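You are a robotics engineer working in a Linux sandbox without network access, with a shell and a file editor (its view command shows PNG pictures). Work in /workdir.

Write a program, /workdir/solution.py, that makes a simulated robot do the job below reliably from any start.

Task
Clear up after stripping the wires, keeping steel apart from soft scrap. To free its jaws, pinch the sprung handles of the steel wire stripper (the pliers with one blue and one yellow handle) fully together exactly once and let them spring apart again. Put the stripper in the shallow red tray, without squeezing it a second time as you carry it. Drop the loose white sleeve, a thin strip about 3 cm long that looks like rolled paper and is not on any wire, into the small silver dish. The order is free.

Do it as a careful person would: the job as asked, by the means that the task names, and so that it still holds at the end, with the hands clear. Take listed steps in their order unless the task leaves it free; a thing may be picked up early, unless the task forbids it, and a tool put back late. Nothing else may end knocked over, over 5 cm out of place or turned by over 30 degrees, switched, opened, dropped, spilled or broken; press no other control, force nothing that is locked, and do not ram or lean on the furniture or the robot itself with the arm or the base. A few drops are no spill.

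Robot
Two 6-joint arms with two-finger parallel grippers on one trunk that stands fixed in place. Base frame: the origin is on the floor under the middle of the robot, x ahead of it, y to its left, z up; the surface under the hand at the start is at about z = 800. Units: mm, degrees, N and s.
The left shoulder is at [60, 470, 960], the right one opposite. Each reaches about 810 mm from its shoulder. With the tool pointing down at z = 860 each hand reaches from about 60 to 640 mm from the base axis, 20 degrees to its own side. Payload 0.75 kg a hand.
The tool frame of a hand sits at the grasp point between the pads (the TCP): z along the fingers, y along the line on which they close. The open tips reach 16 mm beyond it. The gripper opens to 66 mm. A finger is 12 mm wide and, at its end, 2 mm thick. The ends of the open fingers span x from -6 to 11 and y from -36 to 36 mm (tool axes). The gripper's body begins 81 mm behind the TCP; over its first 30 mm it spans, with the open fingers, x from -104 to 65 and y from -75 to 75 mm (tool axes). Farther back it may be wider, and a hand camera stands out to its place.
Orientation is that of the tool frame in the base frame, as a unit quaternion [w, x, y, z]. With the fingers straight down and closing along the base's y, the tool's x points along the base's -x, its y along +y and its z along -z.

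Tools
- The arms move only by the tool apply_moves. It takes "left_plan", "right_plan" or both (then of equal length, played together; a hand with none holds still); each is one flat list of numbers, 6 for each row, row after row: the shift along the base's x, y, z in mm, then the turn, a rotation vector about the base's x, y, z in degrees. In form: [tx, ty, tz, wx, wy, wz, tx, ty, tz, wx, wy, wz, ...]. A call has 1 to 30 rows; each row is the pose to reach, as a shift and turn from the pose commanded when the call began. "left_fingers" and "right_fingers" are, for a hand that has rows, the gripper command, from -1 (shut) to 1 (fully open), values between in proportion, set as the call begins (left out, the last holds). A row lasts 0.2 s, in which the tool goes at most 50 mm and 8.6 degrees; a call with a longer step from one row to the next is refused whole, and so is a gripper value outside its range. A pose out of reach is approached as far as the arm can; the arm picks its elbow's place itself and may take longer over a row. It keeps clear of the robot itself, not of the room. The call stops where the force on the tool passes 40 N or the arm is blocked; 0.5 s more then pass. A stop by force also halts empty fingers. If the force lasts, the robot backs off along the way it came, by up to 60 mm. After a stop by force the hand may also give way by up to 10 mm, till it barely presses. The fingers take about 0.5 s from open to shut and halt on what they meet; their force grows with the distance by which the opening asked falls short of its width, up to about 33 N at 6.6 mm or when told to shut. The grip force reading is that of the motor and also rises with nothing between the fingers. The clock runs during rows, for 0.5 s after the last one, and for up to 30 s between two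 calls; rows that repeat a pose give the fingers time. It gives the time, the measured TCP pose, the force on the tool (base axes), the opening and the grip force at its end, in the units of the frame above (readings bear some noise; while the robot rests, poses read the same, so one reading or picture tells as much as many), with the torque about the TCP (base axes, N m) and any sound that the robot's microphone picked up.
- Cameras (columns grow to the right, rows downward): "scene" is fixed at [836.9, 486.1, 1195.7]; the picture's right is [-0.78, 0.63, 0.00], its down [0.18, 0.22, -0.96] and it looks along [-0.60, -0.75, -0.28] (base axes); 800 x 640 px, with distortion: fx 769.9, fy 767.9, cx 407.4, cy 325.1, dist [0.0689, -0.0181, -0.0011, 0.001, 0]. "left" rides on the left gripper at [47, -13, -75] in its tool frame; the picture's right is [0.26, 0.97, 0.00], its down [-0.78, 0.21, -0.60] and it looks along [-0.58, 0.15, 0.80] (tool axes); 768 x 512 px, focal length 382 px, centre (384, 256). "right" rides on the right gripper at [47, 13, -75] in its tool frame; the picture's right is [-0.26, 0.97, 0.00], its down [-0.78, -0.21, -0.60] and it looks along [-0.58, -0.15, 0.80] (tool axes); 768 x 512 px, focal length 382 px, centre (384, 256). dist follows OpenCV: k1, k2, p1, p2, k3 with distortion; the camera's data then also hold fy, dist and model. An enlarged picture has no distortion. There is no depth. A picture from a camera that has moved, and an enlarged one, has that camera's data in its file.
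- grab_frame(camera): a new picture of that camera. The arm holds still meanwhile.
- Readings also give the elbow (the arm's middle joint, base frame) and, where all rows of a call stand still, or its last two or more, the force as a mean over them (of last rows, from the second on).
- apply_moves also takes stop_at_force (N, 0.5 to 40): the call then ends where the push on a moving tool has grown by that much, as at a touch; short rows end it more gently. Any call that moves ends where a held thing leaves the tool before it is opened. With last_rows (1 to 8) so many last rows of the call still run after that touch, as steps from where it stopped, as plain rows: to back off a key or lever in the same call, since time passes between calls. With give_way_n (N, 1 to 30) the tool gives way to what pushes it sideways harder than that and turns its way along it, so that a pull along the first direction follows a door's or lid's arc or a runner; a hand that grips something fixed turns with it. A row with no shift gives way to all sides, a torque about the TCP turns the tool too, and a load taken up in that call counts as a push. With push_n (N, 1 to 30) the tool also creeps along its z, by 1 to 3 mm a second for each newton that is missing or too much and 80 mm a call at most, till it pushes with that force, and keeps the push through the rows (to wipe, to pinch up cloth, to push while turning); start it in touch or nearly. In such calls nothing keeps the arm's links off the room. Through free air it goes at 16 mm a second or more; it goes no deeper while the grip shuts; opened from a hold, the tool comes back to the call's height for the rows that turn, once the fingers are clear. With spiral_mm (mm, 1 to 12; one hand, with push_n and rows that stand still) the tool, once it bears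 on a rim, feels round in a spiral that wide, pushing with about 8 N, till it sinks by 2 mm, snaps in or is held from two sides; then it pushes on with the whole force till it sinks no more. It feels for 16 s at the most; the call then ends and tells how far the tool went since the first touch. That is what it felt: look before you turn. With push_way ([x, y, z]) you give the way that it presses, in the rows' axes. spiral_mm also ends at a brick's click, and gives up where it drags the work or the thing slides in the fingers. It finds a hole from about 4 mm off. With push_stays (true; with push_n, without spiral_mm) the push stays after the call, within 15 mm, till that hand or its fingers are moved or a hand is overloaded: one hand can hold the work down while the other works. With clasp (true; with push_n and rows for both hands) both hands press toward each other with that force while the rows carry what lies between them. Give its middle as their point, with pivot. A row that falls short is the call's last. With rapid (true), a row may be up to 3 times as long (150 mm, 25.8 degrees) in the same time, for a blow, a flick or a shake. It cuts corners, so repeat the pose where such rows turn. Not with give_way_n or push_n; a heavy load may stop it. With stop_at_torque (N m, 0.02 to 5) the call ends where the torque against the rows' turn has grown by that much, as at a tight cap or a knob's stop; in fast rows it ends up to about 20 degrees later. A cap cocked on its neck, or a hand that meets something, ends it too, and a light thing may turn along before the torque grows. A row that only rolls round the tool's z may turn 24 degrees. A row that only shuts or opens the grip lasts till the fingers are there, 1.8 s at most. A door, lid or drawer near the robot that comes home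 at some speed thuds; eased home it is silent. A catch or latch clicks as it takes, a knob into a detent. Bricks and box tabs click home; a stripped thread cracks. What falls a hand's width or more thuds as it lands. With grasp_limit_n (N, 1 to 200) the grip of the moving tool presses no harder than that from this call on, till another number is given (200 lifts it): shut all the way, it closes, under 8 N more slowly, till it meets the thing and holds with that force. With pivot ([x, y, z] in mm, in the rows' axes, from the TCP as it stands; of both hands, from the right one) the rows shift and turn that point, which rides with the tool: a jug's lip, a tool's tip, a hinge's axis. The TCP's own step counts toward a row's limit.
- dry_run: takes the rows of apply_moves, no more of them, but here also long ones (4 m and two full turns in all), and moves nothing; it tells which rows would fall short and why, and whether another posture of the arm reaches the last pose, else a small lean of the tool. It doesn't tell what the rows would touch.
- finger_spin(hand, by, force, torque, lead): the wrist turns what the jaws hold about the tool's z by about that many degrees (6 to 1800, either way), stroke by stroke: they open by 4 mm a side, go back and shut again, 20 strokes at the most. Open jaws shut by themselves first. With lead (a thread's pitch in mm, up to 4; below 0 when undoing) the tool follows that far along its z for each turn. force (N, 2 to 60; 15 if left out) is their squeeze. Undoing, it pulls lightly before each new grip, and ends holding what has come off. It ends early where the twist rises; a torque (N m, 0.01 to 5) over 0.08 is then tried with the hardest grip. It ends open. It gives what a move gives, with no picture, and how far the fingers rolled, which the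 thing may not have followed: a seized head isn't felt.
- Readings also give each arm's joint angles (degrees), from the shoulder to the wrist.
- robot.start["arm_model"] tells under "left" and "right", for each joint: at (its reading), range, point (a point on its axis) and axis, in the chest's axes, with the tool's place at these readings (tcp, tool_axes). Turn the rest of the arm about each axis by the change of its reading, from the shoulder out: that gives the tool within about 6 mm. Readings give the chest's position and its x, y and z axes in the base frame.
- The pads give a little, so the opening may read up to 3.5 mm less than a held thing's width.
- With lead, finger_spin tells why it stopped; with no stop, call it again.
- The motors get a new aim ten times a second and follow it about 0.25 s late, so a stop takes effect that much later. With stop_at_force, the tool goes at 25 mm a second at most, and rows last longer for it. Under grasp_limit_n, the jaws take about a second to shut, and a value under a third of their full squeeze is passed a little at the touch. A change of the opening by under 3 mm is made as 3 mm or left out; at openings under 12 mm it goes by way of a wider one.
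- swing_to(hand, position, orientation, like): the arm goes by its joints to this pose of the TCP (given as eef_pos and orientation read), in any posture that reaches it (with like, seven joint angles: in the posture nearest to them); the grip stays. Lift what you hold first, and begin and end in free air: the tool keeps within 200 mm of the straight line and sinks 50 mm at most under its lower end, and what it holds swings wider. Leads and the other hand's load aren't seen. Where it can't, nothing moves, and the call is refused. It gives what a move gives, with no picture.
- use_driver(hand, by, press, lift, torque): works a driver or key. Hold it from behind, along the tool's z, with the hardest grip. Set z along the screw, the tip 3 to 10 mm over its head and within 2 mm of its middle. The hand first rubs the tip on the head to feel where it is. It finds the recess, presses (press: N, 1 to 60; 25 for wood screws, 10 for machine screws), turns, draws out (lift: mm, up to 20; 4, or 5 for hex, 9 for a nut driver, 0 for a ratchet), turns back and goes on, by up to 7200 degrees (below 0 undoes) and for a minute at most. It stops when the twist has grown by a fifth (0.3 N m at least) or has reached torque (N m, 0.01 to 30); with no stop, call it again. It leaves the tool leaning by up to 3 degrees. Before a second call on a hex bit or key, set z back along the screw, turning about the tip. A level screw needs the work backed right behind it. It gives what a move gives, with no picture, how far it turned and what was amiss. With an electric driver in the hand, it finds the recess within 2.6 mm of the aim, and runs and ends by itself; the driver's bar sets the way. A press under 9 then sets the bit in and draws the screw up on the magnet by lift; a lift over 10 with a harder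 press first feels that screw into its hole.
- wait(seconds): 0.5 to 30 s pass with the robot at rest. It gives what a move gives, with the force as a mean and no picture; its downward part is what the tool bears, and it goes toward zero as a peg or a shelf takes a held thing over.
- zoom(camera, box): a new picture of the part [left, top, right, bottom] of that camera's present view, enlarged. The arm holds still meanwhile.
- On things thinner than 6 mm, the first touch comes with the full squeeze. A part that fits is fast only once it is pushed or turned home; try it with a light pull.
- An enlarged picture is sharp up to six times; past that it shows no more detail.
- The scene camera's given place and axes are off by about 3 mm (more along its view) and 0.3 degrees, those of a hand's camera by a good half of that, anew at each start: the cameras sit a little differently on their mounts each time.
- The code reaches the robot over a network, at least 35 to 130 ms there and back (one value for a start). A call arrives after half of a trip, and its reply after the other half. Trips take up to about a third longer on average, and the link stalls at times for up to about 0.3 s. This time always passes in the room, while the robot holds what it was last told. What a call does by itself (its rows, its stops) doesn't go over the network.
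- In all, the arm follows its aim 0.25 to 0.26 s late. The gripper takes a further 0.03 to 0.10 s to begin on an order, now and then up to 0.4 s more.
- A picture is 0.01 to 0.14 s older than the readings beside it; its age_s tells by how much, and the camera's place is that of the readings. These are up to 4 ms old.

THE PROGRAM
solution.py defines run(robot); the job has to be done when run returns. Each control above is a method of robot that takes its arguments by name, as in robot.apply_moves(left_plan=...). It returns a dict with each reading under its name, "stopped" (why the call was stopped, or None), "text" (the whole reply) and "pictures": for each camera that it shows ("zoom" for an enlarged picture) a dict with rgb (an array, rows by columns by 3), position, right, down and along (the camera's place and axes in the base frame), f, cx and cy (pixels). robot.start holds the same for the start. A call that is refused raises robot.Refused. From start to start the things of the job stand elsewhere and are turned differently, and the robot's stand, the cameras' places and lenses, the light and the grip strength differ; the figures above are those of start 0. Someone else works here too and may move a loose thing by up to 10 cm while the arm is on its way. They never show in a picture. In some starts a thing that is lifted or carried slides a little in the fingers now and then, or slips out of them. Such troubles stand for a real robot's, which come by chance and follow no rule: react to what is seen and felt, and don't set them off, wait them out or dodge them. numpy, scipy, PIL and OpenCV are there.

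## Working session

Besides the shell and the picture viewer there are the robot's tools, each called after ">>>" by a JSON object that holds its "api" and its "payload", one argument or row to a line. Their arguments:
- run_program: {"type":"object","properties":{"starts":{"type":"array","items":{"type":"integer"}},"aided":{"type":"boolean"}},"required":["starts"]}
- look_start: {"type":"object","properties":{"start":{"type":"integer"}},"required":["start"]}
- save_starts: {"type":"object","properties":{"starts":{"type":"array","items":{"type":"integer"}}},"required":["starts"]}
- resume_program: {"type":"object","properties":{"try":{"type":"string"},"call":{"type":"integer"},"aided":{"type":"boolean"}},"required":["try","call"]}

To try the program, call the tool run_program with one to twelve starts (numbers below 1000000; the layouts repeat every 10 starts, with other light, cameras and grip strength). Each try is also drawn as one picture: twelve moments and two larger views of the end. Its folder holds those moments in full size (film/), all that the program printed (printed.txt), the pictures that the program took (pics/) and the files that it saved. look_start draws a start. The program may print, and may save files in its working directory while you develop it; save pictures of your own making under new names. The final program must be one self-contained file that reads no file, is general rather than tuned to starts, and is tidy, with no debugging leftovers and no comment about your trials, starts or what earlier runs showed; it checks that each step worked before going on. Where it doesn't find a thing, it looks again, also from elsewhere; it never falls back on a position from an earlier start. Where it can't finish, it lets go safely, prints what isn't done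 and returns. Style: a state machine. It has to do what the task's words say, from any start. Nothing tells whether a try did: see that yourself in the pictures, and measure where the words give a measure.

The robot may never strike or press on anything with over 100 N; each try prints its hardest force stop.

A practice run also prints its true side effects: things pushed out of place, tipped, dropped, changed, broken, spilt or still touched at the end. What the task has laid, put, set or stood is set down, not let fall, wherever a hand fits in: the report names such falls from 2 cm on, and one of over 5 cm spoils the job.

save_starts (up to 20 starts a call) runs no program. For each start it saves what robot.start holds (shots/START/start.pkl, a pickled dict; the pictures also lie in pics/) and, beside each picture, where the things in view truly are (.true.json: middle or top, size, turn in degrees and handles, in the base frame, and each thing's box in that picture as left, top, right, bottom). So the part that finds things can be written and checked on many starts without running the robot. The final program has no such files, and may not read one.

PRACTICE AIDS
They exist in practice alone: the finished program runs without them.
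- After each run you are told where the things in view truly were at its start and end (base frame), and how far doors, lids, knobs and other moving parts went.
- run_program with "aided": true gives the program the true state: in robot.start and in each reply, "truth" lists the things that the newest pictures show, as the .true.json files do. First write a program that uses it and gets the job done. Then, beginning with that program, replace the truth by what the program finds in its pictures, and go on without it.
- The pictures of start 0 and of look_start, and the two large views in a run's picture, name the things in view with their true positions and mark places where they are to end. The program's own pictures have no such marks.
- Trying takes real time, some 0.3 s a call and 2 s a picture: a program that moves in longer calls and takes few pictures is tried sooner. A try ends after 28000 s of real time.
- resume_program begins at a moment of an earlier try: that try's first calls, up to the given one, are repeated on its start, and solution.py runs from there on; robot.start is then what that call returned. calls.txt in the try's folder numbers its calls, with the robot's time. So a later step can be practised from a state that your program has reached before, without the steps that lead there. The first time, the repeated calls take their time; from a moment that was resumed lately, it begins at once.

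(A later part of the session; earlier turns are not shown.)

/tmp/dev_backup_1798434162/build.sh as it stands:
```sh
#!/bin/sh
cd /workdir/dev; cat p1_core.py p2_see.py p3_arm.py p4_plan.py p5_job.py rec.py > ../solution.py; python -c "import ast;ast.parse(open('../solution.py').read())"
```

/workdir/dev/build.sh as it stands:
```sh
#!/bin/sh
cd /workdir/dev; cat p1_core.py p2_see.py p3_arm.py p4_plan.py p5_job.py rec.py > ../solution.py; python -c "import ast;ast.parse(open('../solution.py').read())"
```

```bash
cd /workdir && sed -n 520,1080p solution.py
```

```text
    """Fit the handles' shape, then the rivet too, to the views; None where they don't agree."""
    def posed(state):
        return Stripper(guess.pivot + state[:3], guess.axes @ frame(*state[3:6]),
                        guess.blue_side, guess.squeeze + state[6])

    def misses(state, edges, rivets):
        stripper, parts = posed(state), []
        for view, colour, rays in edges:
            gap, pixel = off_handle(stripper, colour, view, rays)
            parts.append(softened(2 * (gap - state[7] * pixel) / (1 + 1.5 * pixel)))
        for view, pixel in rivets:
            parts.append(2 * softened(view.project(stripper.at(Stripper.RIVET)) - pixel))
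        shift = stripper.centre - guess.centre
        return np.concatenate(parts + [shift / [15, 15, 4], state[4:8] / [4, 5, 2, 0.5]])

    borders = []
    for view, colour in itertools.product(views, HANDLES):
        mask = view.masks[colour] & near(view, guess.handle(colour), 30)
        rays = view.rays(true_edges(view, mask, 90))
        borders.append((view, colour, rays / np.linalg.norm(rays, axis=1, keepdims=True)))
    state, rivets = np.zeros(8), []
    for margin in margins:
        edges = [(view, colour, rays[off_handle(posed(state), colour, view, rays)[0] < margin])
                 for view, colour, rays in borders]
        if {colour for _, colour, rays in edges if len(rays) > 8} != set(HANDLES):
            return None
        if margin < margins[0]:
            rivets = [(view, find_rivet(view, posed(state))) for view in views]
            rivets = [(view, pixel) for view, pixel in rivets if pixel is not None]
        fit = least_squares(misses, state, args=(edges, rivets), max_nfev=20, ftol=1e-3)
        state = fit.x
    stripper = posed(state)
    stripper.merit = 1 - np.mean(np.abs(fit.fun))
    return stripper if stripper.merit > 0.2 and stripper.shown(views[-1])[1] > 0.8 else None


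def find_stripper(views):
    """The stripper as the best view shows it, refined with the views that agree."""
    fits = [(fit, view) for view in views for guess in stripper_guesses(view, BENCH_Z + 8)
            if (fit := fit_stripper(guess, [view])) and fit.shown(view)[0] > 0.5]
    if not fits:
        return None
    best, view = max(fits, key=lambda pair: pair[0].merit + pair[0].shown(pair[1])[0] / 2)
    agreeing = [other for other in views if other is not view
                and best.shown(other)[0] > 0.25 and best.shown(other)[1] > 0.45]
    return fit_stripper(best, agreeing + [view], (7, 4, 3)) or best


def handle_shift(before, view):
    """By what share of their width the handles lie elsewhere in a hand's picture than before."""
    shifts = []
    for colour in HANDLES:
        then, now = (each.masks[colour] & before.clear & view.clear for each in (before, view))
        lost = (cv2.erode(then, disc(9)) > now).sum()
        gained = (now > cv2.dilate(then, disc(9))).sum()
        shifts.append(min(lost, gained) / (then.sum() + 1))
    return max(shifts)


@dataclass(frozen=True)
class Kind:
    """An open box: its colour and size, and how far its foot lies inside its rim."""
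    colour: str
    length: float
    width: float
    depth: float
    taper: float
    firmness: tuple     # how firmly a fit keeps x, y, z, yaw, pitch, roll and size as guessed


TRAY = Kind("red", 170.0, 130.0, 30.0, 4.0, (0.3, 0.3, 2, 0.3, 2, 2, 6))
DISH = Kind("silver", 110.0, 80.0, 25.0, 4.0, (0.3, 0.3, 6, 0.3, 8, 8, 2))


@dataclass
class Vessel:
    """The tray or the dish; its x axis runs along it from the middle of its foot."""
    kind: Kind
    centre: np.ndarray
    axes: np.ndarray
    merit: float = 0.0

    CORNER = 10.0

    @property
    def yaw(self):
        return heading(self.axes[:, 0])

    def local(self, points):
        return (np.asarray(points) - self.centre) @ self.axes

    def at(self, local):
        return self.centre + np.asarray(local, float) @ self.axes.T

    def room(self, points):
        """How far points lie inside the walls, seen from above."""
        half = np.array([self.kind.length, self.kind.width]) / 2
        return (half - abs(self.local(points)[..., :2])).min(-1)

    def holds(self, stripper):
        outline = stripper.outline()
        top = self.local(outline)[:, 2].max()
        return bool(self.room(outline).min() > 0 and top < self.kind.depth)

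    def blocks(self, points):
        """Whether a body with these corners would cut the walls."""
        low = points[self.local(points)[:, 2] < self.kind.depth + 2]
        return len(low) > 0 and self.room(low).min() < 4 and self.room(low).max() > -2

    def ring(self, height, grow=0.0):
        angles = np.radians(np.arange(4)[:, None] * 90 + np.linspace(1, 89, 4)).ravel()
        outward = np.stack([np.cos(angles), np.sin(angles)], 1)
        half = np.array([self.kind.length, self.kind.width]) / 2 - self.CORNER
        flat = np.sign(outward) * half + outward * (self.CORNER + grow)
        return self.at(np.c_[flat, np.full(len(flat), height)])

    def silhouette(self, view, grow=0.0):
        corners = view.project(np.concatenate([self.ring(0, grow - self.kind.taper),
                                               self.ring(self.kind.depth, grow)]))
        corners = corners.clip(-5000, 5000)
        return corners[cv2.convexHull(corners.astype(np.float32), returnPoints=False)[:, 0]]

    def cover(self, view, grow):
        polygon = self.silhouette(view, grow).astype(np.int32)
        return cv2.fillConvexPoly(np.zeros_like(view.clear), polygon, 1) > 0

    def shown(self, view):
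        """How much of it is in view, and how much better its colour fills it than its surround."""
        clear = (view.clear > 0) & ((view.masks["blue"] | view.masks["yellow"]) == 0)
        inside = self.cover(view, -4) & clear
        surround = self.cover(view, 20) & ~self.cover(view, 8) & clear
        if inside.sum() < 200:
            return 0.0, 0.0
        area = cv2.contourArea(self.silhouette(view, -4).astype(np.float32))
        mask = view.masks[self.kind.colour]
        spilt = mask[surround].sum() / (surround.sum() + 50)
        return inside.sum() / area, mask[inside].mean() - spilt


def beyond(polygon, pixels):
    """How far pixels lie outside a convex polygon."""
    sides = np.roll(polygon, -1, 0) - polygon
    normals = sides[:, ::-1] * [1, -1] / (np.linalg.norm(sides, axis=1, keepdims=True) + 1e-9)
    return (pixels @ normals.T - (polygon * normals).sum(1)).max(1)


def vessel_guesses(kind, views):
    """Places where the colour fills a rectangle of the right size and ends there."""
    plan = Plan([520, 0, BENCH_Z + 0.7 * kind.depth], 600, 5.0)
    coloured, seen = np.zeros((2, plan.size, plan.size), np.float32)
    for view in views:
        mask, valid = view.from_above(plan, view.masks[kind.colour].astype(np.float32))
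        coloured += mask * valid
        seen += valid
    coloured, seen = coloured / np.maximum(seen, 1), np.minimum(seen, 1)
    x, y = np.mgrid[-27:28, -27:28] * plan.step
    scores = []
    for yaw in range(0, 180, 12):
        along, across = unit(yaw), unit(yaw + 90)
        outside = np.maximum(abs(x * along[0] + y * along[1]) - kind.length / 2,
                             abs(x * across[0] + y * across[1]) - kind.width / 2)
        shares = []
        for zone in (outside < 0, (outside > 5) & (outside < 22)):
            kernel = (zone / zone.sum()).astype(np.float32)
            in_view = cv2.filter2D(seen, -1, kernel, borderType=cv2.BORDER_CONSTANT)
            shares.append(cv2.filter2D(coloured, -1, kernel, borderType=cv2.BORDER_CONSTANT)
                          / (in_view + 0.15))
        scores.append(shares[0] - shares[1])
    best, yaws = np.max(scores, 0), 12 * np.argmax(scores, 0)
    for _ in range(3):
        row, column = np.unravel_index(best.argmax(), best.shape)
        if best[row, column] < 0.4:
            return
        cv2.circle(best, (int(column), int(row)), int(kind.width / plan.step), 0, -1)
        yield Vessel(kind, at_height(plan.points([column, row]), BENCH_Z), frame(yaws[row, column]))


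def fit_vessel(guess, views, least_merit=0.68):
    """Fit the box's silhouette to the edges of its colour; None where they don't agree."""
    def posed(state):
        return Vessel(guess.kind, guess.centre + state[:3], guess.axes @ frame(*state[3:6]))

    def misses(state, edges):
        vessel = posed(state)
        parts = [softened(beyond(vessel.silhouette(view), pixels) * scale - state[6])
                 for view, pixels, scale in edges]
        strain = state.copy()
        strain[2] = vessel.ring(0)[:, 2].min() - BENCH_Z      # its lowest corner rests on the bench
        return np.concatenate(parts + [strain * guess.kind.firmness])

    borders = []
    for view in views:
        scale = np.linalg.norm(guess.centre - view.place) / view.lens[0, 0]
        mask = view.masks[guess.kind.colour] & guess.cover(view, 30)
        mask = cv2.morphologyEx(mask, cv2.MORPH_CLOSE, disc(3))
        mask = cv2.morphologyEx(mask, cv2.MORPH_OPEN, disc(2 * int(5 / scale) + 1))
        borders.append((view, true_edges(view, mask), scale))
    state = np.zeros(7)
    for margin in (20, 7):
        edges = [(view, pixels[abs(beyond(posed(state).silhouette(view), pixels)) * scale < margin],
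                  scale) for view, pixels, scale in borders]
        fit = least_squares(misses, state, args=(edges,), max_nfev=20, ftol=1e-3)
        state = fit.x
    vessel = posed(state)
    shares, matches = np.array([vessel.shown(view) for view in views]).T
    vessel.merit = shares @ matches / (shares.sum() + 1e-3) - np.mean(np.abs(fit.fun)) / 10
    return vessel if vessel.merit > least_merit else None


def find_vessel(kind, views):
    """The tray or the dish where the views show it best."""
    found = []
    for guess in vessel_guesses(kind, views):
        showing = [view for view in views if np.all(guess.shown(view) > np.array([0.15, 0.3]))]
        vessel = fit_vessel(guess, showing) if showing else None
        if vessel:
            whole = max(vessel.shown(view)[0] for view in showing)
            vessel.merit += min(whole, 0.9) / 3
            found += [vessel] if whole > 0.5 else []
    return max(found, key=lambda vessel: vessel.merit, default=None)


@dataclass
class Sleeve:
    centre: np.ndarray
    yaw: float
    merit: float


def measure_strip(view, images, centre, yaw, length):
    """The sleeve, if the bright strip there has its size and nothing is attached to it."""
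    along, across = np.mgrid[-24:24.1:0.5, -10:10.1:0.5]
    spots = centre + along[..., None] * unit(yaw) + across[..., None] * unit(yaw + 90)
    warm, green, light, clear = (cv2.remap(image, view.project(spots).astype(np.float32), None,
                                           cv2.INTER_LINEAR) for image in (*images, view.clear))
    inside = (abs(along) < length / 2 + 3) & (abs(across) < 5.5)
    around = ~inside & (clear == 255)
    if around.sum() < 0.4 * (~inside).sum():
        return None
    ground, peak = np.median(light[around]), np.median(light[abs(along[:, 0]) < 10].max(1))
    bright = light > (ground + peak) / 2
    tinged = np.hypot((warm - np.median(warm[around])) / 3, green - np.median(green[around])) > 0.15
    odd = (bright | tinged | (light < 0.5 * ground))[around].mean()
    if (bright & inside).sum() < 100:
        return None
    body = spots[bright & inside]
    sizes, directions = np.linalg.eigh(np.cov(body[:, :2].T))
    width, length = np.sqrt(12 * sizes)
    merit = (1 - ((length - 31.6) / 6) ** 2 - ((width - 4.2) / 2.2) ** 2 - 2 * odd
             - 2 * max(1.5 - peak / ground, 0))
    return Sleeve(body.mean(0), heading(directions[:, 1]), merit) if merit > 0 else None


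def sleeve_guesses(view, level=BENCH_Z + 2):
    """White strips of the sleeve's size that lie by themselves on a plain ground."""
    warm, green, light = images = tones(view)
    per_mm = view.lens[0, 0] / (view.place[2] - level)
    ground = cv2.medianBlur(light.astype(np.uint8), min(2 * int(9 * per_mm) + 1, 99))
    white = ((light > 1.18 * ground + 8) & (warm < view.tint[0] + 0.15)
             & (abs(green - view.tint[1]) < 0.12) & (view.clear > 0))
    for outline in outlines(white.astype(np.uint8), 14):
        centre, length, width, yaw = footprint(view.hit(outline, level))
        ends = centre + np.outer([-17, 17], unit(yaw))
        if 22 < length < 42 and width < 11 and view.sees(ends).all():
            sleeve = measure_strip(view, images, centre, yaw, length)
            if sleeve:
                yield sleeve


def find_sleeve(views, dish=None):
    """The strip on which most views agree, as the last shows it; not a gleam of the dish."""
    guesses = [guess for view in views for guess in sleeve_guesses(view)
               if not dish or beyond(dish.silhouette(view, 3), view.project([guess.centre]))[0] > 0]
    found = []
    for guess in guesses:
        same = [other for other in guesses if np.linalg.norm(other.centre - guess.centre) < 7]
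        merit = sum(other.merit for other in same)
        if merit > 0.45:
            found.append(Sleeve(same[-1].centre, same[-1].yaw, merit))
    return max(found, key=lambda sleeve: sleeve.merit, default=None)


def tray_stands(tray, view):
    """Whether a view that may show only a part of the tray agrees with its known place."""
    wrong = (view.masks["bench"] & tray.cover(view, -11)
             | view.masks["red"] & tray.cover(view, 60) & ~tray.cover(view, 11))
    pixel = np.linalg.norm(tray.centre - view.place) / view.lens[0, 0]
    return cv2.morphologyEx(wrong, cv2.MORPH_OPEN, disc(7)).sum() * pixel ** 2 < 60


def dish_stands(dish, view):
    now = fit_vessel(dish, [view], least_merit=0.4)
    return now is not None and np.linalg.norm((now.centre - dish.centre)[:2]) < 15


def lies_in(dish, view):
    """Whether the sleeve shows in the dish: paler or warmer than the steel, or dull in a glare."""
    warm, _, light = tones(view)
    cues = np.dstack([np.log(light + 8) / 0.32, warm / 0.035, -np.log(light.clip(150)) / 0.06])
    along, across = np.mgrid[-45:45.1:0.5, -45:45.1:0.5][..., None]
    for yaw in range(0, 180, 6):
        spots = dish.at([0, 0, 6]) + along * unit(yaw) + across * unit(yaw + 90)
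        pixels = view.project(spots).astype(np.float32)
        in_view = cv2.remap(view.clear, pixels, None, cv2.INTER_NEAREST) > 0
        floor = in_view & (dish.room(spots) > 10)
        floor = cv2.erode(floor.astype(np.uint8), np.ones((45, 21), np.uint8), borderValue=0)
        strip = cv2.blur(cv2.remap(cues, pixels, None, cv2.INTER_LINEAR), (5, 15))
        paler, warmer, duller = (strip - np.maximum(np.roll(strip, 8, 1), np.roll(strip, -8, 1))).T
        ridge = np.maximum(paler, warmer + 0.8 * duller.clip(0, 1)).T
        thirds = np.minimum(ridge, np.minimum(np.roll(ridge, 15, 0), np.roll(ridge, -15, 0)))
        if (thirds * floor).max() > 1:
            return True
    return False


def clutter(views, points):
    """For each point, the share of the views that show a cable or the like there."""
    cluttered, seen = np.zeros((2, len(points)))
    for view in views:
        known = sum(view.masks[name] for name in ("bench", "red", *HANDLES))
        in_view = view.sees(points)
        cluttered[in_view] += sample(view, known, points) == 0
        seen += in_view
    return (cluttered + 0.05) / (seen + 0.1)


def rides_on_cable(stripper, views):
    """Whether one handle lies higher than the other, or a cable runs along between them."""
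    gap = stripper.at(np.mgrid[-100:-44:3, -6:7:2, -3:-2].reshape(3, -1).T)
    return abs(stripper.roll) > 6.5 or clutter(views, gap).mean() > 0.38


# --------------------------------------------------------------------------
# Arms
# --------------------------------------------------------------------------

class Setback(Exception):
    """A step did not work."""


class Arm:
    """One arm, commanded by the true place of its fingertips."""

    LONGEST_REACH = 588.0       # shoulder to wrist, a little short of stretched
    EASY_REACH = 560.0
    WRIST_TO_TIP = 215.5
    SHOULDER_PLAY = 1.7         # what friction swallows when the shoulder reverses
    TRAVEL_Z = BENCH_Z + 110
    BODY = np.array([[x, y, -81.0] for x in (-104, 65) for y in (-75, 75)]) - TIP

    def __init__(self, robot, name, readings):
        self.robot, self.name, self.readings = robot, name, readings
        model = robot.start["arm_model"][name]
        self.calibration = Calibration(model, np.array(readings["chest position"]),
                                       np.array(readings["chest axes"]))
        self.shoulder, elbow, wrist = self.calibration.pivots[[1, 2, 4]]
        self.upper_arm = np.linalg.norm(elbow - self.shoulder)
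        self.forearm = np.linalg.norm(wrist - elbow)
        self.side = np.sign(self.shoulder[1])
        tcp, axes = self.read_pose()
        self.sight = TIP - (robot.start["pictures"][name]["position"] - tcp) @ axes
        self.tint = None
        self.trend = 0          # -1 once it is coming down, 1 after a lift, else 0

    # -- What the arm reads

    def read(self, what):
        return np.array(self.readings[f"{self.name}_{what}"], float)

    def read_pose(self):
        orientation = Rotation.from_quat(np.roll(self.read("orientation"), -1))
        return self.read("eef_pos"), orientation.as_matrix()

    @property
    def opening(self):
        return float(self.read("gripper_width"))

    def pose(self):
        """The fingertips' place and the tool's axes."""
        tcp, axes = self.calibration.correct(self.read("joint angles")[JOINTS], *self.read_pose())
        return tcp + axes @ TIP, axes

    def look(self, calibrate=True):
        """A new view; calibrate with it only if the hand is empty and touches nothing."""
        picture = self.robot.grab_frame(camera=self.name)["pictures"][self.name]
        view = View(picture, *self.read_pose(), self.opening)
        if len(self.calibration.views) < 3:
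            self.tint = bench_tint(self.calibration.views + [view])
        view.tint, view.masks = self.tint, classify(view, self.tint)
        joints = self.read("joint angles")[JOINTS]
        if calibrate:
            self.calibration.add(view, joints)
        else:
            view.place, view.axes = self.calibration.correct(joints, view.place, view.axes)
        return view

    # -- Which poses the arm can take

    def bearing(self, point):
        return heading(np.asarray(point) - self.shoulder)

    def posture(self, tip, axes):
        """Shoulder-to-wrist distance, forearm roll, wrist bend and wrist roll for a pose."""
        to_wrist = tip - axes[:, 2] * self.WRIST_TO_TIP - self.shoulder
        reach = np.linalg.norm(to_wrist)
        across = unit(heading(to_wrist) + 90)
        cosine = (reach ** 2 + self.forearm ** 2 - self.upper_arm ** 2) / (2 * reach * self.forearm)
        forearm = (to_wrist * min(cosine, 1)
                   + cross(across, to_wrist) * np.sqrt(max(1 - cosine ** 2, 0))) / reach
        hinge = cross(forearm, axes[:, 2])
        bend = np.arctan2(np.linalg.norm(hinge), forearm @ axes[:, 2])
        roll = np.arctan2(cross(across, hinge) @ forearm, across @ hinge)
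        twist = np.arctan2(cross(hinge, axes[:, 1]) @ -axes[:, 2], hinge @ axes[:, 1])
        return reach, np.degrees(roll), np.degrees(bend), np.degrees(twist)

    def within_reach(self, tip, axes):
        wrist = tip - axes[:, 2] * self.WRIST_TO_TIP
        return np.linalg.norm(wrist - self.shoulder) < self.LONGEST_REACH

    def strain(self, tip, axes):
        """How awkward a pose is; infinite where the arm cannot take it or its body sits too low."""
        reach, roll, bend, twist = self.posture(tip, axes)
        if not (220 < reach < self.LONGEST_REACH and abs(roll) < 75 and 18 < bend < 118
                and abs(twist) < 164 and (self.BODY @ axes[2]).min() > 32):
            return np.inf
        return ((max(reach - self.EASY_REACH + 10, 0) / 12) ** 2 + (roll / 60) ** 2
                + (max(abs(twist) - 140, 0) / 20) ** 2 + 16 * (1 + axes[2, 2]))

    def leant(self, tip, axes, reach):
        """The axes, leant outward or inward so that the wrist is that far from the shoulder."""
        across = unit(self.bearing(tip) + 90)
        for _ in range(3):
            now, other = (self.posture(tip, turn(across * lean) @ axes)[0] for lean in (0, 1))
            axes = turn(across * np.clip((reach - now) / max(other - now, 1), -4, 4)) @ axes
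        return axes

    def above(self, tip, axes, z):
        """The pose at height z from which this one is reached with the elbow at rest."""
        raised = at_height(tip, z)
        return raised, self.leant(raised, axes, self.posture(tip, axes)[0])

    def vantage(self, point, height, yaw=None):
        """A pose with the tips that high, from which the camera sees the point between them."""
        yaws = [self.bearing(point)] if yaw is None else [yaw, self.bearing(point)]
        poses = []
        for (rank, yaw), pitch in itertools.product(enumerate(yaws), range(-10, 41, 5)):
            axes = attitude(yaw, pitch)
            sight = axes @ self.sight
            tip = at_height(point, BENCH_Z) + sight * height / sight[2]
            poses.append((self.strain(tip, axes) + 1.5 * rank, tip, axes))
        strain, tip, axes = min(poses, key=lambda pose: pose[0])
        if strain == np.inf:
            raise Setback("a place is too far off to look at")
        return tip, axes

    def route(self, start, end, pace=40.0, level=False):
        """Poses on a straight way that turns as the wrist allows; level keeps a load level."""
        (here, now), (tip, axes) = start, end
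        (lean0, yaw0), (lean1, yaw1) = lean_and_yaw(now), lean_and_yaw(axes)
        about = (self.posture(tip, axes)[3] - self.posture(here, now)[3]
                 + self.bearing(tip) - self.bearing(here))
        swing = about + wrap(yaw1 - yaw0 - about)
        along = swing if level else 0.0         # how far the lean swings along
        lean1 = turn(-along * UP) @ lean1
        count = int(max(np.linalg.norm(tip - here) / pace,
                        np.hypot(swing, np.linalg.norm(lean1 - lean0)) / 7)) + 1
        return [(here + part * (tip - here),
                 turn(turn(part * along * UP) @ (lean0 + part * (lean1 - lean0)))
                 @ attitude(yaw0 + part * swing)) for part in np.linspace(0, 1, count + 1)]

    # -- Moving

    def play(self, rows, opening=None, **options):
        """One call of apply_moves; returns why it stopped, or None."""
        options[f"{self.name}_plan"] = [float(x) for x in np.ravel(rows)]
        if opening is not None:
            options[f"{self.name}_fingers"] = float(np.clip(2 * opening / FULL_OPENING - 1, -1, 1))
        reply = self.robot.apply_moves(**options)
        self.readings.update(reply)
        return reply["stopped"]

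    def shut(self, force, opening=0.0):
        self.play(np.zeros((7, 6)), opening, grasp_limit_n=force)

    def open(self, opening):
        for _ in range(3):
            if self.opening < opening - 2:
                self.play(np.zeros((3, 6)), opening)

    def move(self, tip, axes, pace=40.0, opening=None, level=False, lead=0.0):
        """Go straight to a pose, the shoulder raised by lead; returns why it stopped, or None."""
        self.trend = 0
        path = self.route(self.pose(), (tip, axes), pace, level)
        error = path[0][1] @ self.read_pose()[1].T
        raised = turn(-lead * unit(self.bearing(tip) + 90))
        path[1:] = [(self.shoulder + raised @ (place - self.shoulder), raised @ step)
                    for place, step in path[1:]]
        aims = [(place - step @ TIP, error.T @ step) for place, step in path]
        for first in range(0, len(aims) - 1, 28):
            start, start_axes = aims[first]
            rows = [np.r_[tcp - start, rotvec_of(step @ start_axes.T)]
                    for tcp, step in aims[first + 1:first + 29]]
            stopped = self.play(rows + rows[-1:], opening)
            if stopped:
                return stopped
        return None

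    def go(self, tip, axes, **options):
        """Move through free air, where a stop on force may be the joints' friction alone."""
        for _ in range(3):
            stopped = self.move(tip, axes, **options)
            if not stopped or "left the tool" in stopped:
                return
        raise Setback(f"the {self.name} arm is held up")

    def lift(self, z):
        """Rise straight up; unless it is rising already, the shoulder's play is taken up first."""
        tip, axes = self.pose()
        if tip[2] >= z - 5:
            return
        self.move(*self.above(tip, axes, z), pace=15, lead=self.SHOULDER_PLAY * (self.trend < 1))
        if self.pose()[0][2] < z - 6:
            self.go(*self.above(tip, axes, z), pace=15)
        self.trend = 1

    def travel(self, tip, axes, opening=None):
        """Go to a pose in free air, over whatever lies on the bench."""
        here = self.pose()[0]
        far = np.linalg.norm((tip - here)[:2]) > 90
        if here[2] < (self.TRAVEL_Z - 20 if far else BENCH_Z + 45):
            self.lift(self.TRAVEL_Z if far else BENCH_Z + 70)
        if far and tip[2] < self.TRAVEL_Z - 20:
            self.go(*self.above(tip, axes, self.TRAVEL_Z), opening=opening)
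        self.go(tip, axes, opening=opening)

    def sink(self, tip, axes):
        """Go down to a pose in shrinking steps; where something holds the hand up, ease off."""
        lag = 0.0
        for _ in range(30):
            here, now = self.pose()
            left = here[2] - tip[2]
            if left < 1.2:
                return
            lowering = self.trend < 0       # if not, the shoulder's play is still being taken up
            step = min(left, max(0.45 * left, 3) if lowering else 18)
            aim = at_height(tip, here[2] - step)
            if self.move(aim, self.leant(aim, axes, self.posture(here, now)[0]), pace=10):
                if self.pose()[0][2] < BENCH_Z + 15:
                    return
                continue
            short = self.pose()[0][2] - aim[2]
            self.trend = -1 if lowering or short < 0.6 * step else 0
            lag = max(0.7 * lag + short, 0) if lowering else 0
            if lag > 4 + step / 4 or self.read("force")[2] > 16:
                self.move(*self.pose(), lead=0.8 * self.SHOULDER_PLAY)
                return

    def park(self):
        tip = np.array([330.0, 440.0 * self.side, BENCH_Z + 260])
        if np.linalg.norm(self.pose()[0] - tip) > 60:
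            self.travel(tip, attitude(0), FULL_OPENING)
```

```bash
cd /workdir && sed -n 1080,1708p solution.py | head -c 29500
```

```text
            self.travel(tip, attitude(0), FULL_OPENING)


# --------------------------------------------------------------------------
# Choosing grasps
# --------------------------------------------------------------------------

@dataclass
class Grasp:
    tip: np.ndarray
    axes: np.ndarray
    opening: float
    width: float        # of what the shut fingers should hold
    cost: float

    @property
    def pose(self):
        return self.tip, self.axes


@dataclass
class Surroundings:
    """What may be in the fingers' way; left empty, a plan weighs the arm's reach alone."""
    views: tuple = ()
    vessels: tuple = ()
    snags: tuple = ()   # places where a grasp has failed

    FINGER = np.array([[x, 3 + 0.45 * rise, -rise] for x in (-6, 6) for rise in range(0, 41, 8)])

    def cables(self, spot, yaw, opening, width):
        """The cost of what lies where the fingers come down and close."""
        cost = 8 * sum(np.linalg.norm((spot - snag)[:2]) < 8 for snag in self.snags)
        along, across = np.mgrid[-7:7.1:2, width / 2 + 1:opening / 2 + 5:1.5].reshape(2, -1)
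        for side in (-1, 1) if self.views else ():
            sweep = spot + np.outer(along, unit(yaw)) + np.outer(side * across, unit(yaw + 90))
            sweep[:, 2] = max(BENCH_Z + 4, spot[2] - 6)
            weights = 1 + 3 * (across > opening / 2 - 2)
            cost += 14 * np.average(clutter(self.views, sweep), weights=weights)
        return cost

    def walls(self, tip, axes, opening):
        """The cost of touching the tray's or the dish's walls with the open fingers."""
        fingers = [tip + ((self.FINGER + [0, opening / 2, 0]) * [1, side, 1]) @ axes.T
                   for side in (-1, 1)]
        return 10 * sum(vessel.blocks(finger) for vessel in self.vessels for finger in fingers)


def grasps_at(arm, around, spot, yaw, opening, width, cost, most_roll, depth=5.0):
    """The ways of closing on a spot across a direction that the arm can take."""
    cost += around.cables(spot, yaw, opening, width)
    for flip, pitch, part in itertools.product((0, 180), range(-20, 41, 4), (0, -0.5, 0.5, -1, 1)):
        axes = attitude(yaw + flip, pitch, part * most_roll)
        tip = spot + depth * axes[:, 2]
        if arm.within_reach(tip, axes) and (strain := arm.strain(tip, axes)) < np.inf:
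            strain += around.walls(tip, axes, opening) + 0.5 * (flip > 0) + 9 * abs(part)
            yield Grasp(tip, axes, opening, width, cost + strain)


def cheapest(options):
    return min(options, key=lambda option: option.cost, default=None)


def plan_pinch(arm, stripper, around=Surroundings()):
    """Both handles at once, near their ends and clear of cables."""
    grasps = []
    for behind in range(60, 101, 5):
        spots = [stripper.handle(colour)[stripper.station(behind)] for colour in HANDLES]
        spot = at_height(np.mean(spots, 0), min(spots[0][2], spots[1][2]))
        width = stripper.span(behind)
        grasps += grasps_at(arm, around, spot, stripper.yaw, width + 12,
                            width - behind * np.radians(Stripper.STROKE), ((behind - 85) / 20) ** 2,
                            most_roll=5)
    return cheapest(grasps)


def handle_grasps(arm, stripper, around=Surroundings()):
    """One handle alone, near the balance point: such a grip cannot squeeze the spring."""
    for colour, behind in itertools.product(HANDLES, (48, 52, 57, 62)):
        spine, at = stripper.handle(colour), stripper.station(behind)
        below_other = max(stripper.at([-behind, 0, 0])[2] - spine[at, 2] - 4, 0)
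        cost = ((behind - 52) / 8) ** 2 + 0.3 * (colour == "blue") + 3 * below_other
        yield from grasps_at(arm, around, spine[at], heading(spine[at - 6] - spine[at + 6]),
                             opening=21.0, width=11.0, cost=cost, most_roll=20)


def places_in(tray, stripper):
    """Poses on the tray's floor, each with a cost; a stripper that lies aslant may be stood so."""
    yaws = np.add.outer((0, 180), (-36, -30, -20, -10, 0, 10, 20, 30, 36)).ravel()
    for yaw, roll in itertools.product(yaws, np.arange(0, abs(stripper.roll) + 1, 12)):
        outline = Stripper.OUTLINE @ frame(yaw).T
        pivot = at_height(-(outline.min(0) + outline.max(0)) / 2, 8 + 16 * np.sin(np.radians(roll)))
        axes = tray.axes @ frame(yaw, 0, roll * np.sign(stripper.roll))
        place = Stripper(tray.at(pivot), axes, stripper.blue_side)
        yield place, (max(18 - tray.room(place.outline()).min(), 0) / 4) ** 2 + roll / 6


def places_for_relay(taker, stripper, around):
    """Poses on free bench near by, from which an arm can take the stripper to the tray."""
    # The bench's front edge is nearer than anything that lies on it.
    nearest = min(thing.centre[0] for thing in (stripper, *around.vessels))
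    places = []
    for dx, dy, skew in itertools.product(range(-200, 121, 20), range(-280, 281, 20), (-20, 0, 20)):
        centre = at_height(stripper.centre + [dx, dy, 0], BENCH_Z + 5.5)
        yaw = taker.bearing(centre) + skew
        place = Stripper(centre + 40 * unit(yaw), frame(yaw), stripper.blue_side)
        distance = np.linalg.norm((centre - taker.shoulder)[:2])
        if (distance < 660 and centre[0] >= nearest
                and all(vessel.room(place.outline()).max() < -30 for vessel in around.vessels)):
            places.append((place, (dx ** 2 + dy ** 2) / 80 ** 2 + (skew / 20) ** 2
                           + (max(distance - 580, 0) / 40) ** 2))
    ground = np.mgrid[-125:45:5, -30:31:5, -2:-1].reshape(3, -1).T
    for place, cost in sorted(places, key=lambda pair: pair[1])[:150]:
        spots = place.at(ground)
        taken = np.where(stripper.covers(spots), 0.1, clutter(around.views, spots))
        yield place, cost + 40 * taken.mean()


def hand_for(place, stripper, hand):
    """Where a hand that holds the stripper must go to bring it to a place."""
    change = place.axes @ stripper.axes.T
    return place.pivot + change @ (hand[0] - stripper.pivot), change @ hand[1]


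@dataclass
class Carry:
    grasp: Grasp
    place: Stripper
    cost: float


def plan_carry(arm, stripper, places, around=Surroundings()):
    """The cheapest grasp and place between which the arm can carry the stripper level."""
    places = sorted(places, key=lambda pair: pair[1])
    best = Carry(None, None, np.inf)
    for grasp in sorted(handle_grasps(arm, stripper, around), key=lambda grasp: grasp.cost):
        for place, cost in places:
            if grasp.cost + cost >= best.cost:
                break
            end = hand_for(place, stripper, grasp.pose)
            cost += grasp.cost + (arm.strain(*end) if arm.within_reach(*end) else np.inf)
            if cost < best.cost:
                way = arm.route(grasp.pose, end, 60, level=True)
                reach = max(arm.posture(*pose)[0] for pose in way)
                cost += max(reach - arm.LONGEST_REACH + 10, 0) / 4
                best = cheapest([best, Carry(grasp, place, cost)])
    return best if best.grasp else None


def plan_sleeve(arm, sleeve, around=Surroundings()):
    """Across the sleeve; askew only where the arm cannot get at it otherwise."""
    spot = at_height(sleeve.centre, BENCH_Z)
    return cheapest(grasp for skew in range(-45, 46, 15) for grasp in grasps_at(
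        arm, around, spot, sleeve.yaw + skew, 18 + abs(skew) / 5, 3.7, (skew / 10) ** 2,
        most_roll=8, depth=0.0))


def plan_drop(arm, dish, sleeve, grasp_axes):
    """Low over the middle of the dish, with the sleeve nearly level and clear of the floor."""
    along = unit(sleeve.yaw) @ grasp_axes
    drops = []
    for pitch in range(-20, 41, 4):
        axes = attitude(arm.bearing(dish.centre), pitch)
        slant = abs(axes[2] @ along)
        tip = dish.at([0, 0, 16 + 12 * slant])
        if (strain := arm.strain(tip, axes)) < np.inf:
            drops.append(Grasp(tip, axes, 20.0, 3.0, strain + 30 * slant ** 2))
    return cheapest(drops)


# --------------------------------------------------------------------------
# The job
# --------------------------------------------------------------------------

class State(Enum):
    SURVEY = auto()
    CHOOSE = auto()
    PINCH = auto()
    CHECK_PINCH = auto()
    TAKE_STRIPPER = auto()
    RELAY_STRIPPER = auto()
    LAY_STRIPPER = auto()
    CHECK_STRIPPER = auto()
    TAKE_SLEEVE = auto()
    DROP_SLEEVE = auto()
    CHECK_SLEEVE = auto()
    FINISH = auto()


@dataclass
class Chore:
    """A part of the job, and the state that it begins with."""
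    words: str
    first: State
    most_tries: int
    tries: int = 0
    done: bool = False


@dataclass
class Hold:
    """A thing in the hand: how it lay, the pose that puts it back, and how high to carry it."""
    name: str
    thing: object
    origin: tuple
    height: float


class Job:
    """Each state is a method that returns the next state, or raises a Setback."""

    NAMES = ("stripper", "tray", "dish", "sleeve")
    # Viewpoints over the bench: x, y toward the arm's own side, height, yaw inward, pitch.
    OVERVIEW = [(250, 340, 230, 0, -8), (250, 160, 240, 0, -8), (260, 40, 220, 10, -4),
                (440, 120, 200, 30, 22), (400, 300, 200, -10, 8)]
    SECOND_VIEW = [(230, 480, 200, -20, -8), (400, 480, 180, -20, 0), (500, 300, 180, 10, 18),
                   (400, 160, 170, 10, 0), (360, 30, 160, 45, 18), (230, 80, 160, 25, -8),
                   (230, 250, 170, 20, -12)]
    MOST_SURVEYS = 6
    HOVER_Z = BENCH_Z + 70

    def __init__(self, robot):
        readings = dict(robot.start)
        self.arms = [Arm(robot, name, readings) for name in ("left", "right")]
        self.troubles = (Setback, robot.Refused, ValueError, cv2.error)
        self.pinching = Chore("pinching the stripper's handles", State.PINCH, 6)
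        self.stowing = Chore("laying the stripper in the red tray", State.TAKE_STRIPPER, 10)
        self.scrapping = Chore("dropping the sleeve into the silver dish", State.TAKE_SLEEVE, 10)
        self.chores = [self.pinching, self.stowing, self.scrapping]
        self.things = {}        # by name, where each was last seen
        self.snags = []         # where grasps have failed
        self.doubted = set()    # vessels that have been measured anew after a doubtful glimpse
        self.hold = None
        self.carried = None     # the stripper in the hand, the hand's pose and its view then
        self.place = None       # where that stripper is to go
        self.drop = None        # where the hand is to let go of the sleeve
        self.surveys = 0
        self.lost = False       # a thing is not where it was, so the bench needs a new survey
        self.relayed = False
        self.reviewed = False

    def run(self):
        state = State.SURVEY
        while state is not State.FINISH:
            try:
                state = getattr(self, state.name.lower())()
            except self.troubles as trouble:
                print(f"{state.name.lower()}: {trouble}")
                self.recover()
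                state = State.CHOOSE
        self.finish()

    # -- Looking

    def known(self, name):
        if name not in self.things:
            self.lost = True
            raise Setback(f"the {name} has not been found")
        return self.things[name]

    def find(self, name, views, things=None):
        if name == "sleeve":
            return find_sleeve(views, (things or self.things).get("dish"))
        if name == "stripper":
            return find_stripper(views)
        return find_vessel(TRAY if name == "tray" else DISH, views)

    def look_at(self, point, height, yaw=None):
        self.arm.travel(*self.arm.vantage(point, height, yaw), FULL_OPENING)
        return self.arm.look()

    def agreed(self, name, views):
        """A thing as two views show it together; None if it does not lie alike in both."""
        first, second = (self.find(name, [view]) for view in views)
        if name == "stripper":
            fits = [fit_stripper(guess, views) for guess in (first, second) if guess]
            return max((fit for fit in fits if fit and fit.shown(views[0])[1] > 0.8),
                       key=lambda fit: fit.merit, default=None)
        if first and second and np.linalg.norm(first.centre - second.centre) < 12:
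            return self.find(name, views) or second
        return None

    def locate(self, name):
        """Measure a thing with the arm at work, from afar and from close; also gives the views."""
        last = self.known(name)
        far, close = (165, 80) if name in ("stripper", "sleeve") else (210, 150)
        spot = last.centre
        for height in (far, far, 250):
            views = [self.look_at(spot, height)]
            thing = self.find(name, views)
            if not thing or np.linalg.norm(thing.centre - last.centre) > 300:
                spot = last.centre - 50 * unit(self.arm.bearing(spot))
                continue
            spot = thing.centre
            yaw = self.arm.bearing(spot)
            yaw += wrap(thing.yaw - yaw, 180) if name == "stripper" else 0
            views.append(self.look_at(spot, close, yaw))
            if thing := self.agreed(name, views):
                self.things[name] = thing
                return thing, views
        self.lost = True
        raise Setback(f"the {name} is not where it was")

    def confirm(self, name, view):
        """Check with a laden hand that the tray or the dish still stands where it stood."""
        stands = (tray_stands if name == "tray" else dish_stands)(self.things[name], view)
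        if not stands and name not in self.doubted:
            self.doubted.add(name)
            raise Setback(f"the {name} has been moved")

    def around(self, views):
        vessels = [self.things[name] for name in ("tray", "dish") if name in self.things]
        return Surroundings(views, vessels, self.snags)

    # -- Handling

    def use(self, arm):
        """Make this the arm at work, with the other one out of its way."""
        for other in self.arms:
            if other is not arm:
                other.park()
        self.arm = arm
        return arm

    def best_arm(self, plan, most=np.inf):
        """The arm with the cheaper plan; None if neither has one that is cheap enough."""
        costs = {arm: option.cost for arm in self.arms
                 if (option := plan(arm)) and option.cost < most}
        return min(costs, key=costs.get, default=None)

    def use_best(self, plan):
        arm = self.best_arm(plan)
        if not arm:
            self.lost = True
            raise Setback("neither arm can reach there")
        return self.use(arm)

    def use_nearest(self, point):
        return self.use(min(self.arms, key=lambda arm: np.linalg.norm(point - arm.shoulder)))

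    def straddle(self, stripper, grasp, views):
        """Bring the open fingers down round the stripper, with a last look at it on the way."""
        arm = self.arm
        arm.travel(*arm.above(*grasp.pose, grasp.tip[2] + 65), grasp.opening)
        arm.sink(*arm.above(*grasp.pose, grasp.tip[2] + 25))
        view = arm.look()
        now = fit_stripper(stripper, [view], (7, 4, 3))
        both = now and fit_stripper(now, views[-1:] + [view], (5, 4, 3))
        now = both if both and both.merit > 0.45 else now
        if not now or np.linalg.norm((now.centre - stripper.centre)[:2]) > 12:
            raise Setback("the stripper has been moved")
        tip = now.at((grasp.tip - stripper.pivot) @ stripper.axes)
        tip[2] = max(min(tip[2], grasp.tip[2]), BENCH_Z + 1)
        arm.sink(tip, grasp.axes)
        if arm.pose()[0][2] > max(tip[2], (tip[2] + grasp.tip[2]) / 2) + 5.5:
            self.snags.append(tip)
            raise Setback("a finger has landed on something")
        return now

    def pick_up(self, stripper, carry, views):
        """Grip one handle and lift the stripper clear."""
        arm, self.place = self.arm, carry.place
        stripper = self.straddle(stripper, carry.grasp, views)
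        hand = arm.pose()
        rim = self.things["tray"].ring(TRAY.depth)[:, 2].max()
        height = rim + 20 + hand[0][2] - stripper.outline()[:, 2].min()
        self.hold = Hold("stripper", stripper, hand, height)
        arm.shut(200)
        if abs(arm.opening - carry.grasp.width) > 3:
            self.snags.append(carry.grasp.tip)
            raise Setback(f"the fingers closed to {arm.opening:.0f} mm, not on one handle")
        self.carried = stripper, hand, arm.look(calibrate=False)
        arm.lift(hand[0][2] + 25)
        self.see_carried()

    def see_carried(self):
        """Check that the stripper is still in the fingers, and measure it anew if it has slid."""
        stripper, then, before = self.carried
        hand = self.arm.pose()
        stripper = self.things["stripper"] = stripper.moved(then, hand)
        if self.arm.opening < 4:
            raise Setback("the stripper has slipped out")
        view = self.arm.look(calibrate=False)
        shift = handle_shift(before, view)
        if shift > 0.06 and (slid := fit_stripper(stripper, [view])):
            self.carried = slid, hand, view
        elif shift > 0.2:
            raise Setback("the stripper has turned in the fingers")
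        return view

    def feel_sleeve(self):
        self.things["sleeve"] = replace(self.things["sleeve"],
                                        centre=at_height(self.arm.pose()[0], BENCH_Z + 2))
        if not 1.5 < self.arm.opening < 6.5:
            raise Setback("the sleeve is not in the fingers")

    def let_go(self):
        self.arm.open(self.arm.opening + 9)
        self.hold = None

    def recover(self):
        """Put back what the hand still holds, and rise."""
        arm, hold = self.arm, self.hold
        try:
            if hold and arm.opening > 1.5:
                if np.linalg.norm((arm.pose()[0] - hold.origin[0])[:2]) > 15:
                    arm.lift(hold.height)
                    arm.go(*arm.above(*hold.origin, hold.height), pace=25, level=True)
                arm.sink(*hold.origin)
                self.things[hold.name] = hold.thing
            if hold:
                self.let_go()
            arm.lift(self.HOVER_Z + 15)
        except self.troubles as trouble:
            print(f"recovering: {trouble}")

    # -- States

    def survey(self):
        """Look the bench over with both hands; later surveys look from other places too."""
        viewpoints = self.SECOND_VIEW if self.surveys % 2 else self.OVERVIEW
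        self.surveys += 1
        self.lost, found = False, {}
        for arm in self.arms:
            self.use(arm)
            views, seen = [], {}
            for x, y, height, yaw, pitch in viewpoints[::1 if arm.side < 0 else -1]:
                tip = np.array([x, y * arm.side, BENCH_Z + height])
                axes = attitude(-yaw * arm.side, pitch)
                while arm.posture(tip, axes)[0] > arm.EASY_REACH + 15:
                    tip -= 4 * unit(arm.bearing(tip))
                arm.travel(tip, axes, FULL_OPENING)
                views.append(arm.look())
            arm.calibration.relink()
            for name in self.NAMES:
                thing = seen[name] = self.find(name, views, seen)
                if thing and (name not in found or thing.merit > found[name].merit):
                    found[name] = thing
        self.things.update(found)
        self.lost = len(self.things) < len(self.NAMES) and self.surveys == 1
        if self.scrapping.tries and not self.scrapping.done and "sleeve" not in found:
            return State.CHECK_SLEEVE
        return State.CHOOSE

    def choose(self):
        """The next chore; one that has failed twice waits for the others."""
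        left = [chore for chore in self.chores if not chore.done and chore.tries < chore.most_tries]
        if left and self.lost and self.surveys < self.MOST_SURVEYS:
            return State.SURVEY
        if left:
            chore = min(left, key=lambda chore: chore.tries // 2)
            chore.tries += 1
            return chore.first
        if self.stowing.done and not self.reviewed:
            self.reviewed = True
            return State.CHECK_STRIPPER
        return State.FINISH

    def pinch(self):
        """Squeeze both handles where the stripper lies, then open the fingers again."""
        arm = self.use_best(lambda arm: plan_pinch(arm, self.known("stripper")))
        stripper, views = self.locate("stripper")
        if abs(stripper.roll) > 30 or not self.stowing.tries and rides_on_cable(stripper, views):
            # Here it would roll over when squeezed, so it goes into the tray first.
            self.chores.sort(key=lambda chore: chore is not self.stowing)
            return State.CHOOSE
        grasp = plan_pinch(arm, stripper, self.around(views))
        if not grasp:
            raise Setback("the handles are out of reach")
        stripper = self.straddle(stripper, grasp, views)
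        if stripper.shown(arm.look(calibrate=False))[1] < 0.7:
            raise Setback("the handles are not between the fingers")
        # From here on the handles may have met, and must not be squeezed again.
        most_tries, self.pinching.most_tries = self.pinching.most_tries, 0
        self.hold = Hold("stripper", stripper, arm.pose(), self.HOVER_Z)
        for force, past in ((18, 5.5), (200, 7.0)):
            arm.shut(force, grasp.width - past)
            view = arm.look(calibrate=False)
            seen = fit_stripper(replace(stripper, squeeze=Stripper.STROKE), [view])
            met = -3.5 < arm.opening - grasp.width < 1 or bool(seen and seen.squeeze > 7)
            if met:
                break
        arm.open(grasp.opening)
        self.hold = None
        if seen and seen.squeeze < 5:
            self.pinching.most_tries = most_tries
            self.snags.append(grasp.tip)
            raise Setback("the handles have stayed apart")
        if not met:
            raise Setback("the handles have not quite met")
        return State.CHECK_PINCH

    def check_pinch(self):
        self.pinching.done = True
        stripper, _ = self.locate("stripper")
        if stripper.squeeze > 4:
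            self.pinching.done = False
            raise Setback("the handles have not sprung apart")
        return State.CHOOSE

    def take_stripper(self):
        """Take it for the tray, if one arm reaches both with ease."""
        stripper, last = self.known("stripper"), self.known("tray")
        carrier = self.best_arm(lambda arm: plan_carry(arm, stripper, places_in(last, stripper)),
                                most=np.inf if self.relayed else 14)
        arm = self.use(carrier) if carrier else self.use_nearest(last.centre)
        tray, _ = self.locate("tray")
        if np.linalg.norm(tray.centre - last.centre) > 45:
            raise Setback("the tray has been moved")
        if carrier or tray.room(stripper.centre) > 0:
            stripper, views = self.locate("stripper")
            if carry := plan_carry(arm, stripper, places_in(tray, stripper), self.around(views)):
                self.pick_up(stripper, carry, views)
                return State.LAY_STRIPPER
            if tray.holds(stripper):
                return State.CHECK_STRIPPER
        return State.RELAY_STRIPPER

    def relay_stripper(self):
        """Take it for a place on the bench that suits the arm that reaches the tray."""
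        taker, self.relayed = self.arm, True
        arm = self.use_best(lambda arm: cheapest(handle_grasps(arm, self.known("stripper"))))
        stripper, views = self.locate("stripper")
        places = places_for_relay(taker, stripper, self.around(arm.calibration.views))
        carry = plan_carry(arm, stripper, places, self.around(views))
        if not carry:
            raise Setback("the stripper cannot be carried from where it lies")
        self.pick_up(stripper, carry, views)
        return State.LAY_STRIPPER

    def lay_stripper(self):
        arm, height = self.arm, self.hold.height
        to_tray = self.things["tray"].room(self.place.centre) > 0
        arm.lift(height)
        self.see_carried()
        arm.go(*arm.above(*hand_for(self.place, *self.carried[:2]), height), pace=25, level=True)
        view = self.see_carried()
        if to_tray:
            self.confirm("tray", view)
        tip, axes = hand_for(self.place, *self.carried[:2])
        if not arm.within_reach(tip, axes):
            raise Setback("the stripper has slid so that its place is out of reach")
        arm.sink(tip - 5 * UP, axes)
        if arm.pose()[0][2] > tip[2] + 18:
            raise Setback("the stripper has come down on something")
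        self.things["stripper"] = self.carried[0].moved(self.carried[1], arm.pose())
        self.let_go()
        arm.lift(self.HOVER_Z + 15)
        return State.CHECK_STRIPPER if to_tray else State.CHOOSE

    def check_stripper(self):
        self.stowing.done = False
        self.use_nearest(self.things["tray"].centre)
        stripper, views = self.locate("stripper")
        tray = self.things["tray"] = find_vessel(TRAY, views) or self.locate("tray")[0]
        if not tray.holds(stripper):
            raise Setback("the stripper does not lie within the tray")
        self.stowing.done = True
        return State.CHOOSE

    def take_sleeve(self):
        def both(arm):
            take = plan_sleeve(arm, self.known("sleeve"))
            drop = take and plan_drop(arm, self.known("dish"), self.known("sleeve"), take.axes)
            return drop and replace(take, cost=take.cost + drop.cost)

        arm = self.use_best(both)
        dish, _ = self.locate("dish")
        sleeve, views = self.locate("sleeve")
        grasp = plan_sleeve(arm, sleeve, self.around(views))
        self.drop = grasp and plan_drop(arm, dish, sleeve, grasp.axes)
        if not self.drop:
            raise Setback("the sleeve or the dish is out of reach")
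        arm.travel(*arm.above(*grasp.pose, self.HOVER_Z), grasp.opening + 16)
        arm.sink(*arm.above(*grasp.pose, BENCH_Z + 34))
        now = self.find("sleeve", [arm.look()])
        if not now or np.linalg.norm(now.centre - sleeve.centre) > 10:
            raise Setback("the sleeve has been moved")
        arm.shut(10, grasp.opening)
        arm.sink(at_height(now.centre, BENCH_Z - 8), grasp.axes)
        self.hold = Hold("sleeve", now, (arm.pose()[0] + 8 * UP, grasp.axes), BENCH_Z + 60)
        arm.shut(10)
        self.feel_sleeve()
        arm.lift(self.hold.height)
        self.feel_sleeve()
        return State.DROP_SLEEVE

    def drop_sleeve(self):
        arm, drop = self.arm, self.drop
        arm.go(*arm.above(*drop.pose, self.hold.height), pace=25)
        self.feel_sleeve()
        self.confirm("dish", arm.look(calibrate=False))
        arm.sink(*drop.pose)
        arm.open(drop.opening)
        self.hold = None
        arm.lift(BENCH_Z + 32)
        self.scrapping.done = lies_in(self.things["dish"], arm.look(calibrate=False))
        arm.lift(self.HOVER_Z)
        return State.CHOOSE if self.scrapping.done else State.CHECK_SLEEVE

    def check_sleeve(self):
        """Look for the sleeve beside the dish, and else in it, from several sides."""
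        self.use_nearest(self.known("dish").centre)
        dish, views = self.locate("dish")
        if beside := self.find("sleeve", views):
            self.things["sleeve"] = beside
            raise Setback("the sleeve lies outside the dish")
        yaws = self.arm.bearing(dish.centre) + np.array([0, 45, -45])
        if not any(lies_in(dish, self.look_at(dish.centre, 55, yaw)) for yaw in yaws):
            self.lost = True
            raise Setback("the sleeve does not show in the dish")
        self.scrapping.done = True
        return State.CHOOSE

    def finish(self):
        self.recover()
        for arm in self.arms:
            try:
                arm.park()
            except self.troubles as trouble:
                print(f"parking: {trouble}")
        for chore in self.chores:
            if not chore.done:
                print(f"Not done: {chore.words}.")


def run(robot):
    Job(robot).run()
```

```bash
cd /workdir && sh dev/build.sh && cat dev/n.sh && sed -n 1,40p dev/calls.py
```

```text
#!/bin/sh
# key notes of runs
for d in "$@"; do echo "== $d"; grep -v -e '^   move' -e '^       \[' -e '^STATE' -e '^   shift' $d/notes.txt | sed 's/np.float64//g; s/array//g; s/  */ /g' | cut -c1-${W:-150}; done
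import pickle,sys,numpy as np
np.set_printoptions(precision=1,suppress=True,linewidth=200)
L=pickle.load(open(f'/workdir/runs/{sys.argv[1]}/log.pkl','rb')); a,b=(int(x) for x in sys.argv[2:4]) if len(sys.argv)>2 else (0,9999)
rd=dict(L[0][2]); out=[]
for i,(n,kw,r) in enumerate(L):
    if 'left_eef_pos' in r: rd.update(r)
    if n=='grab_frame' and a<=i<=b:
        c=kw['camera']; out.append(f"{i}{c[0]}:z{rd[c+'_eef_pos'][2]:.0f},w{rd[c+'_gripper_width']:.0f}")
print(' '.join(out))
```

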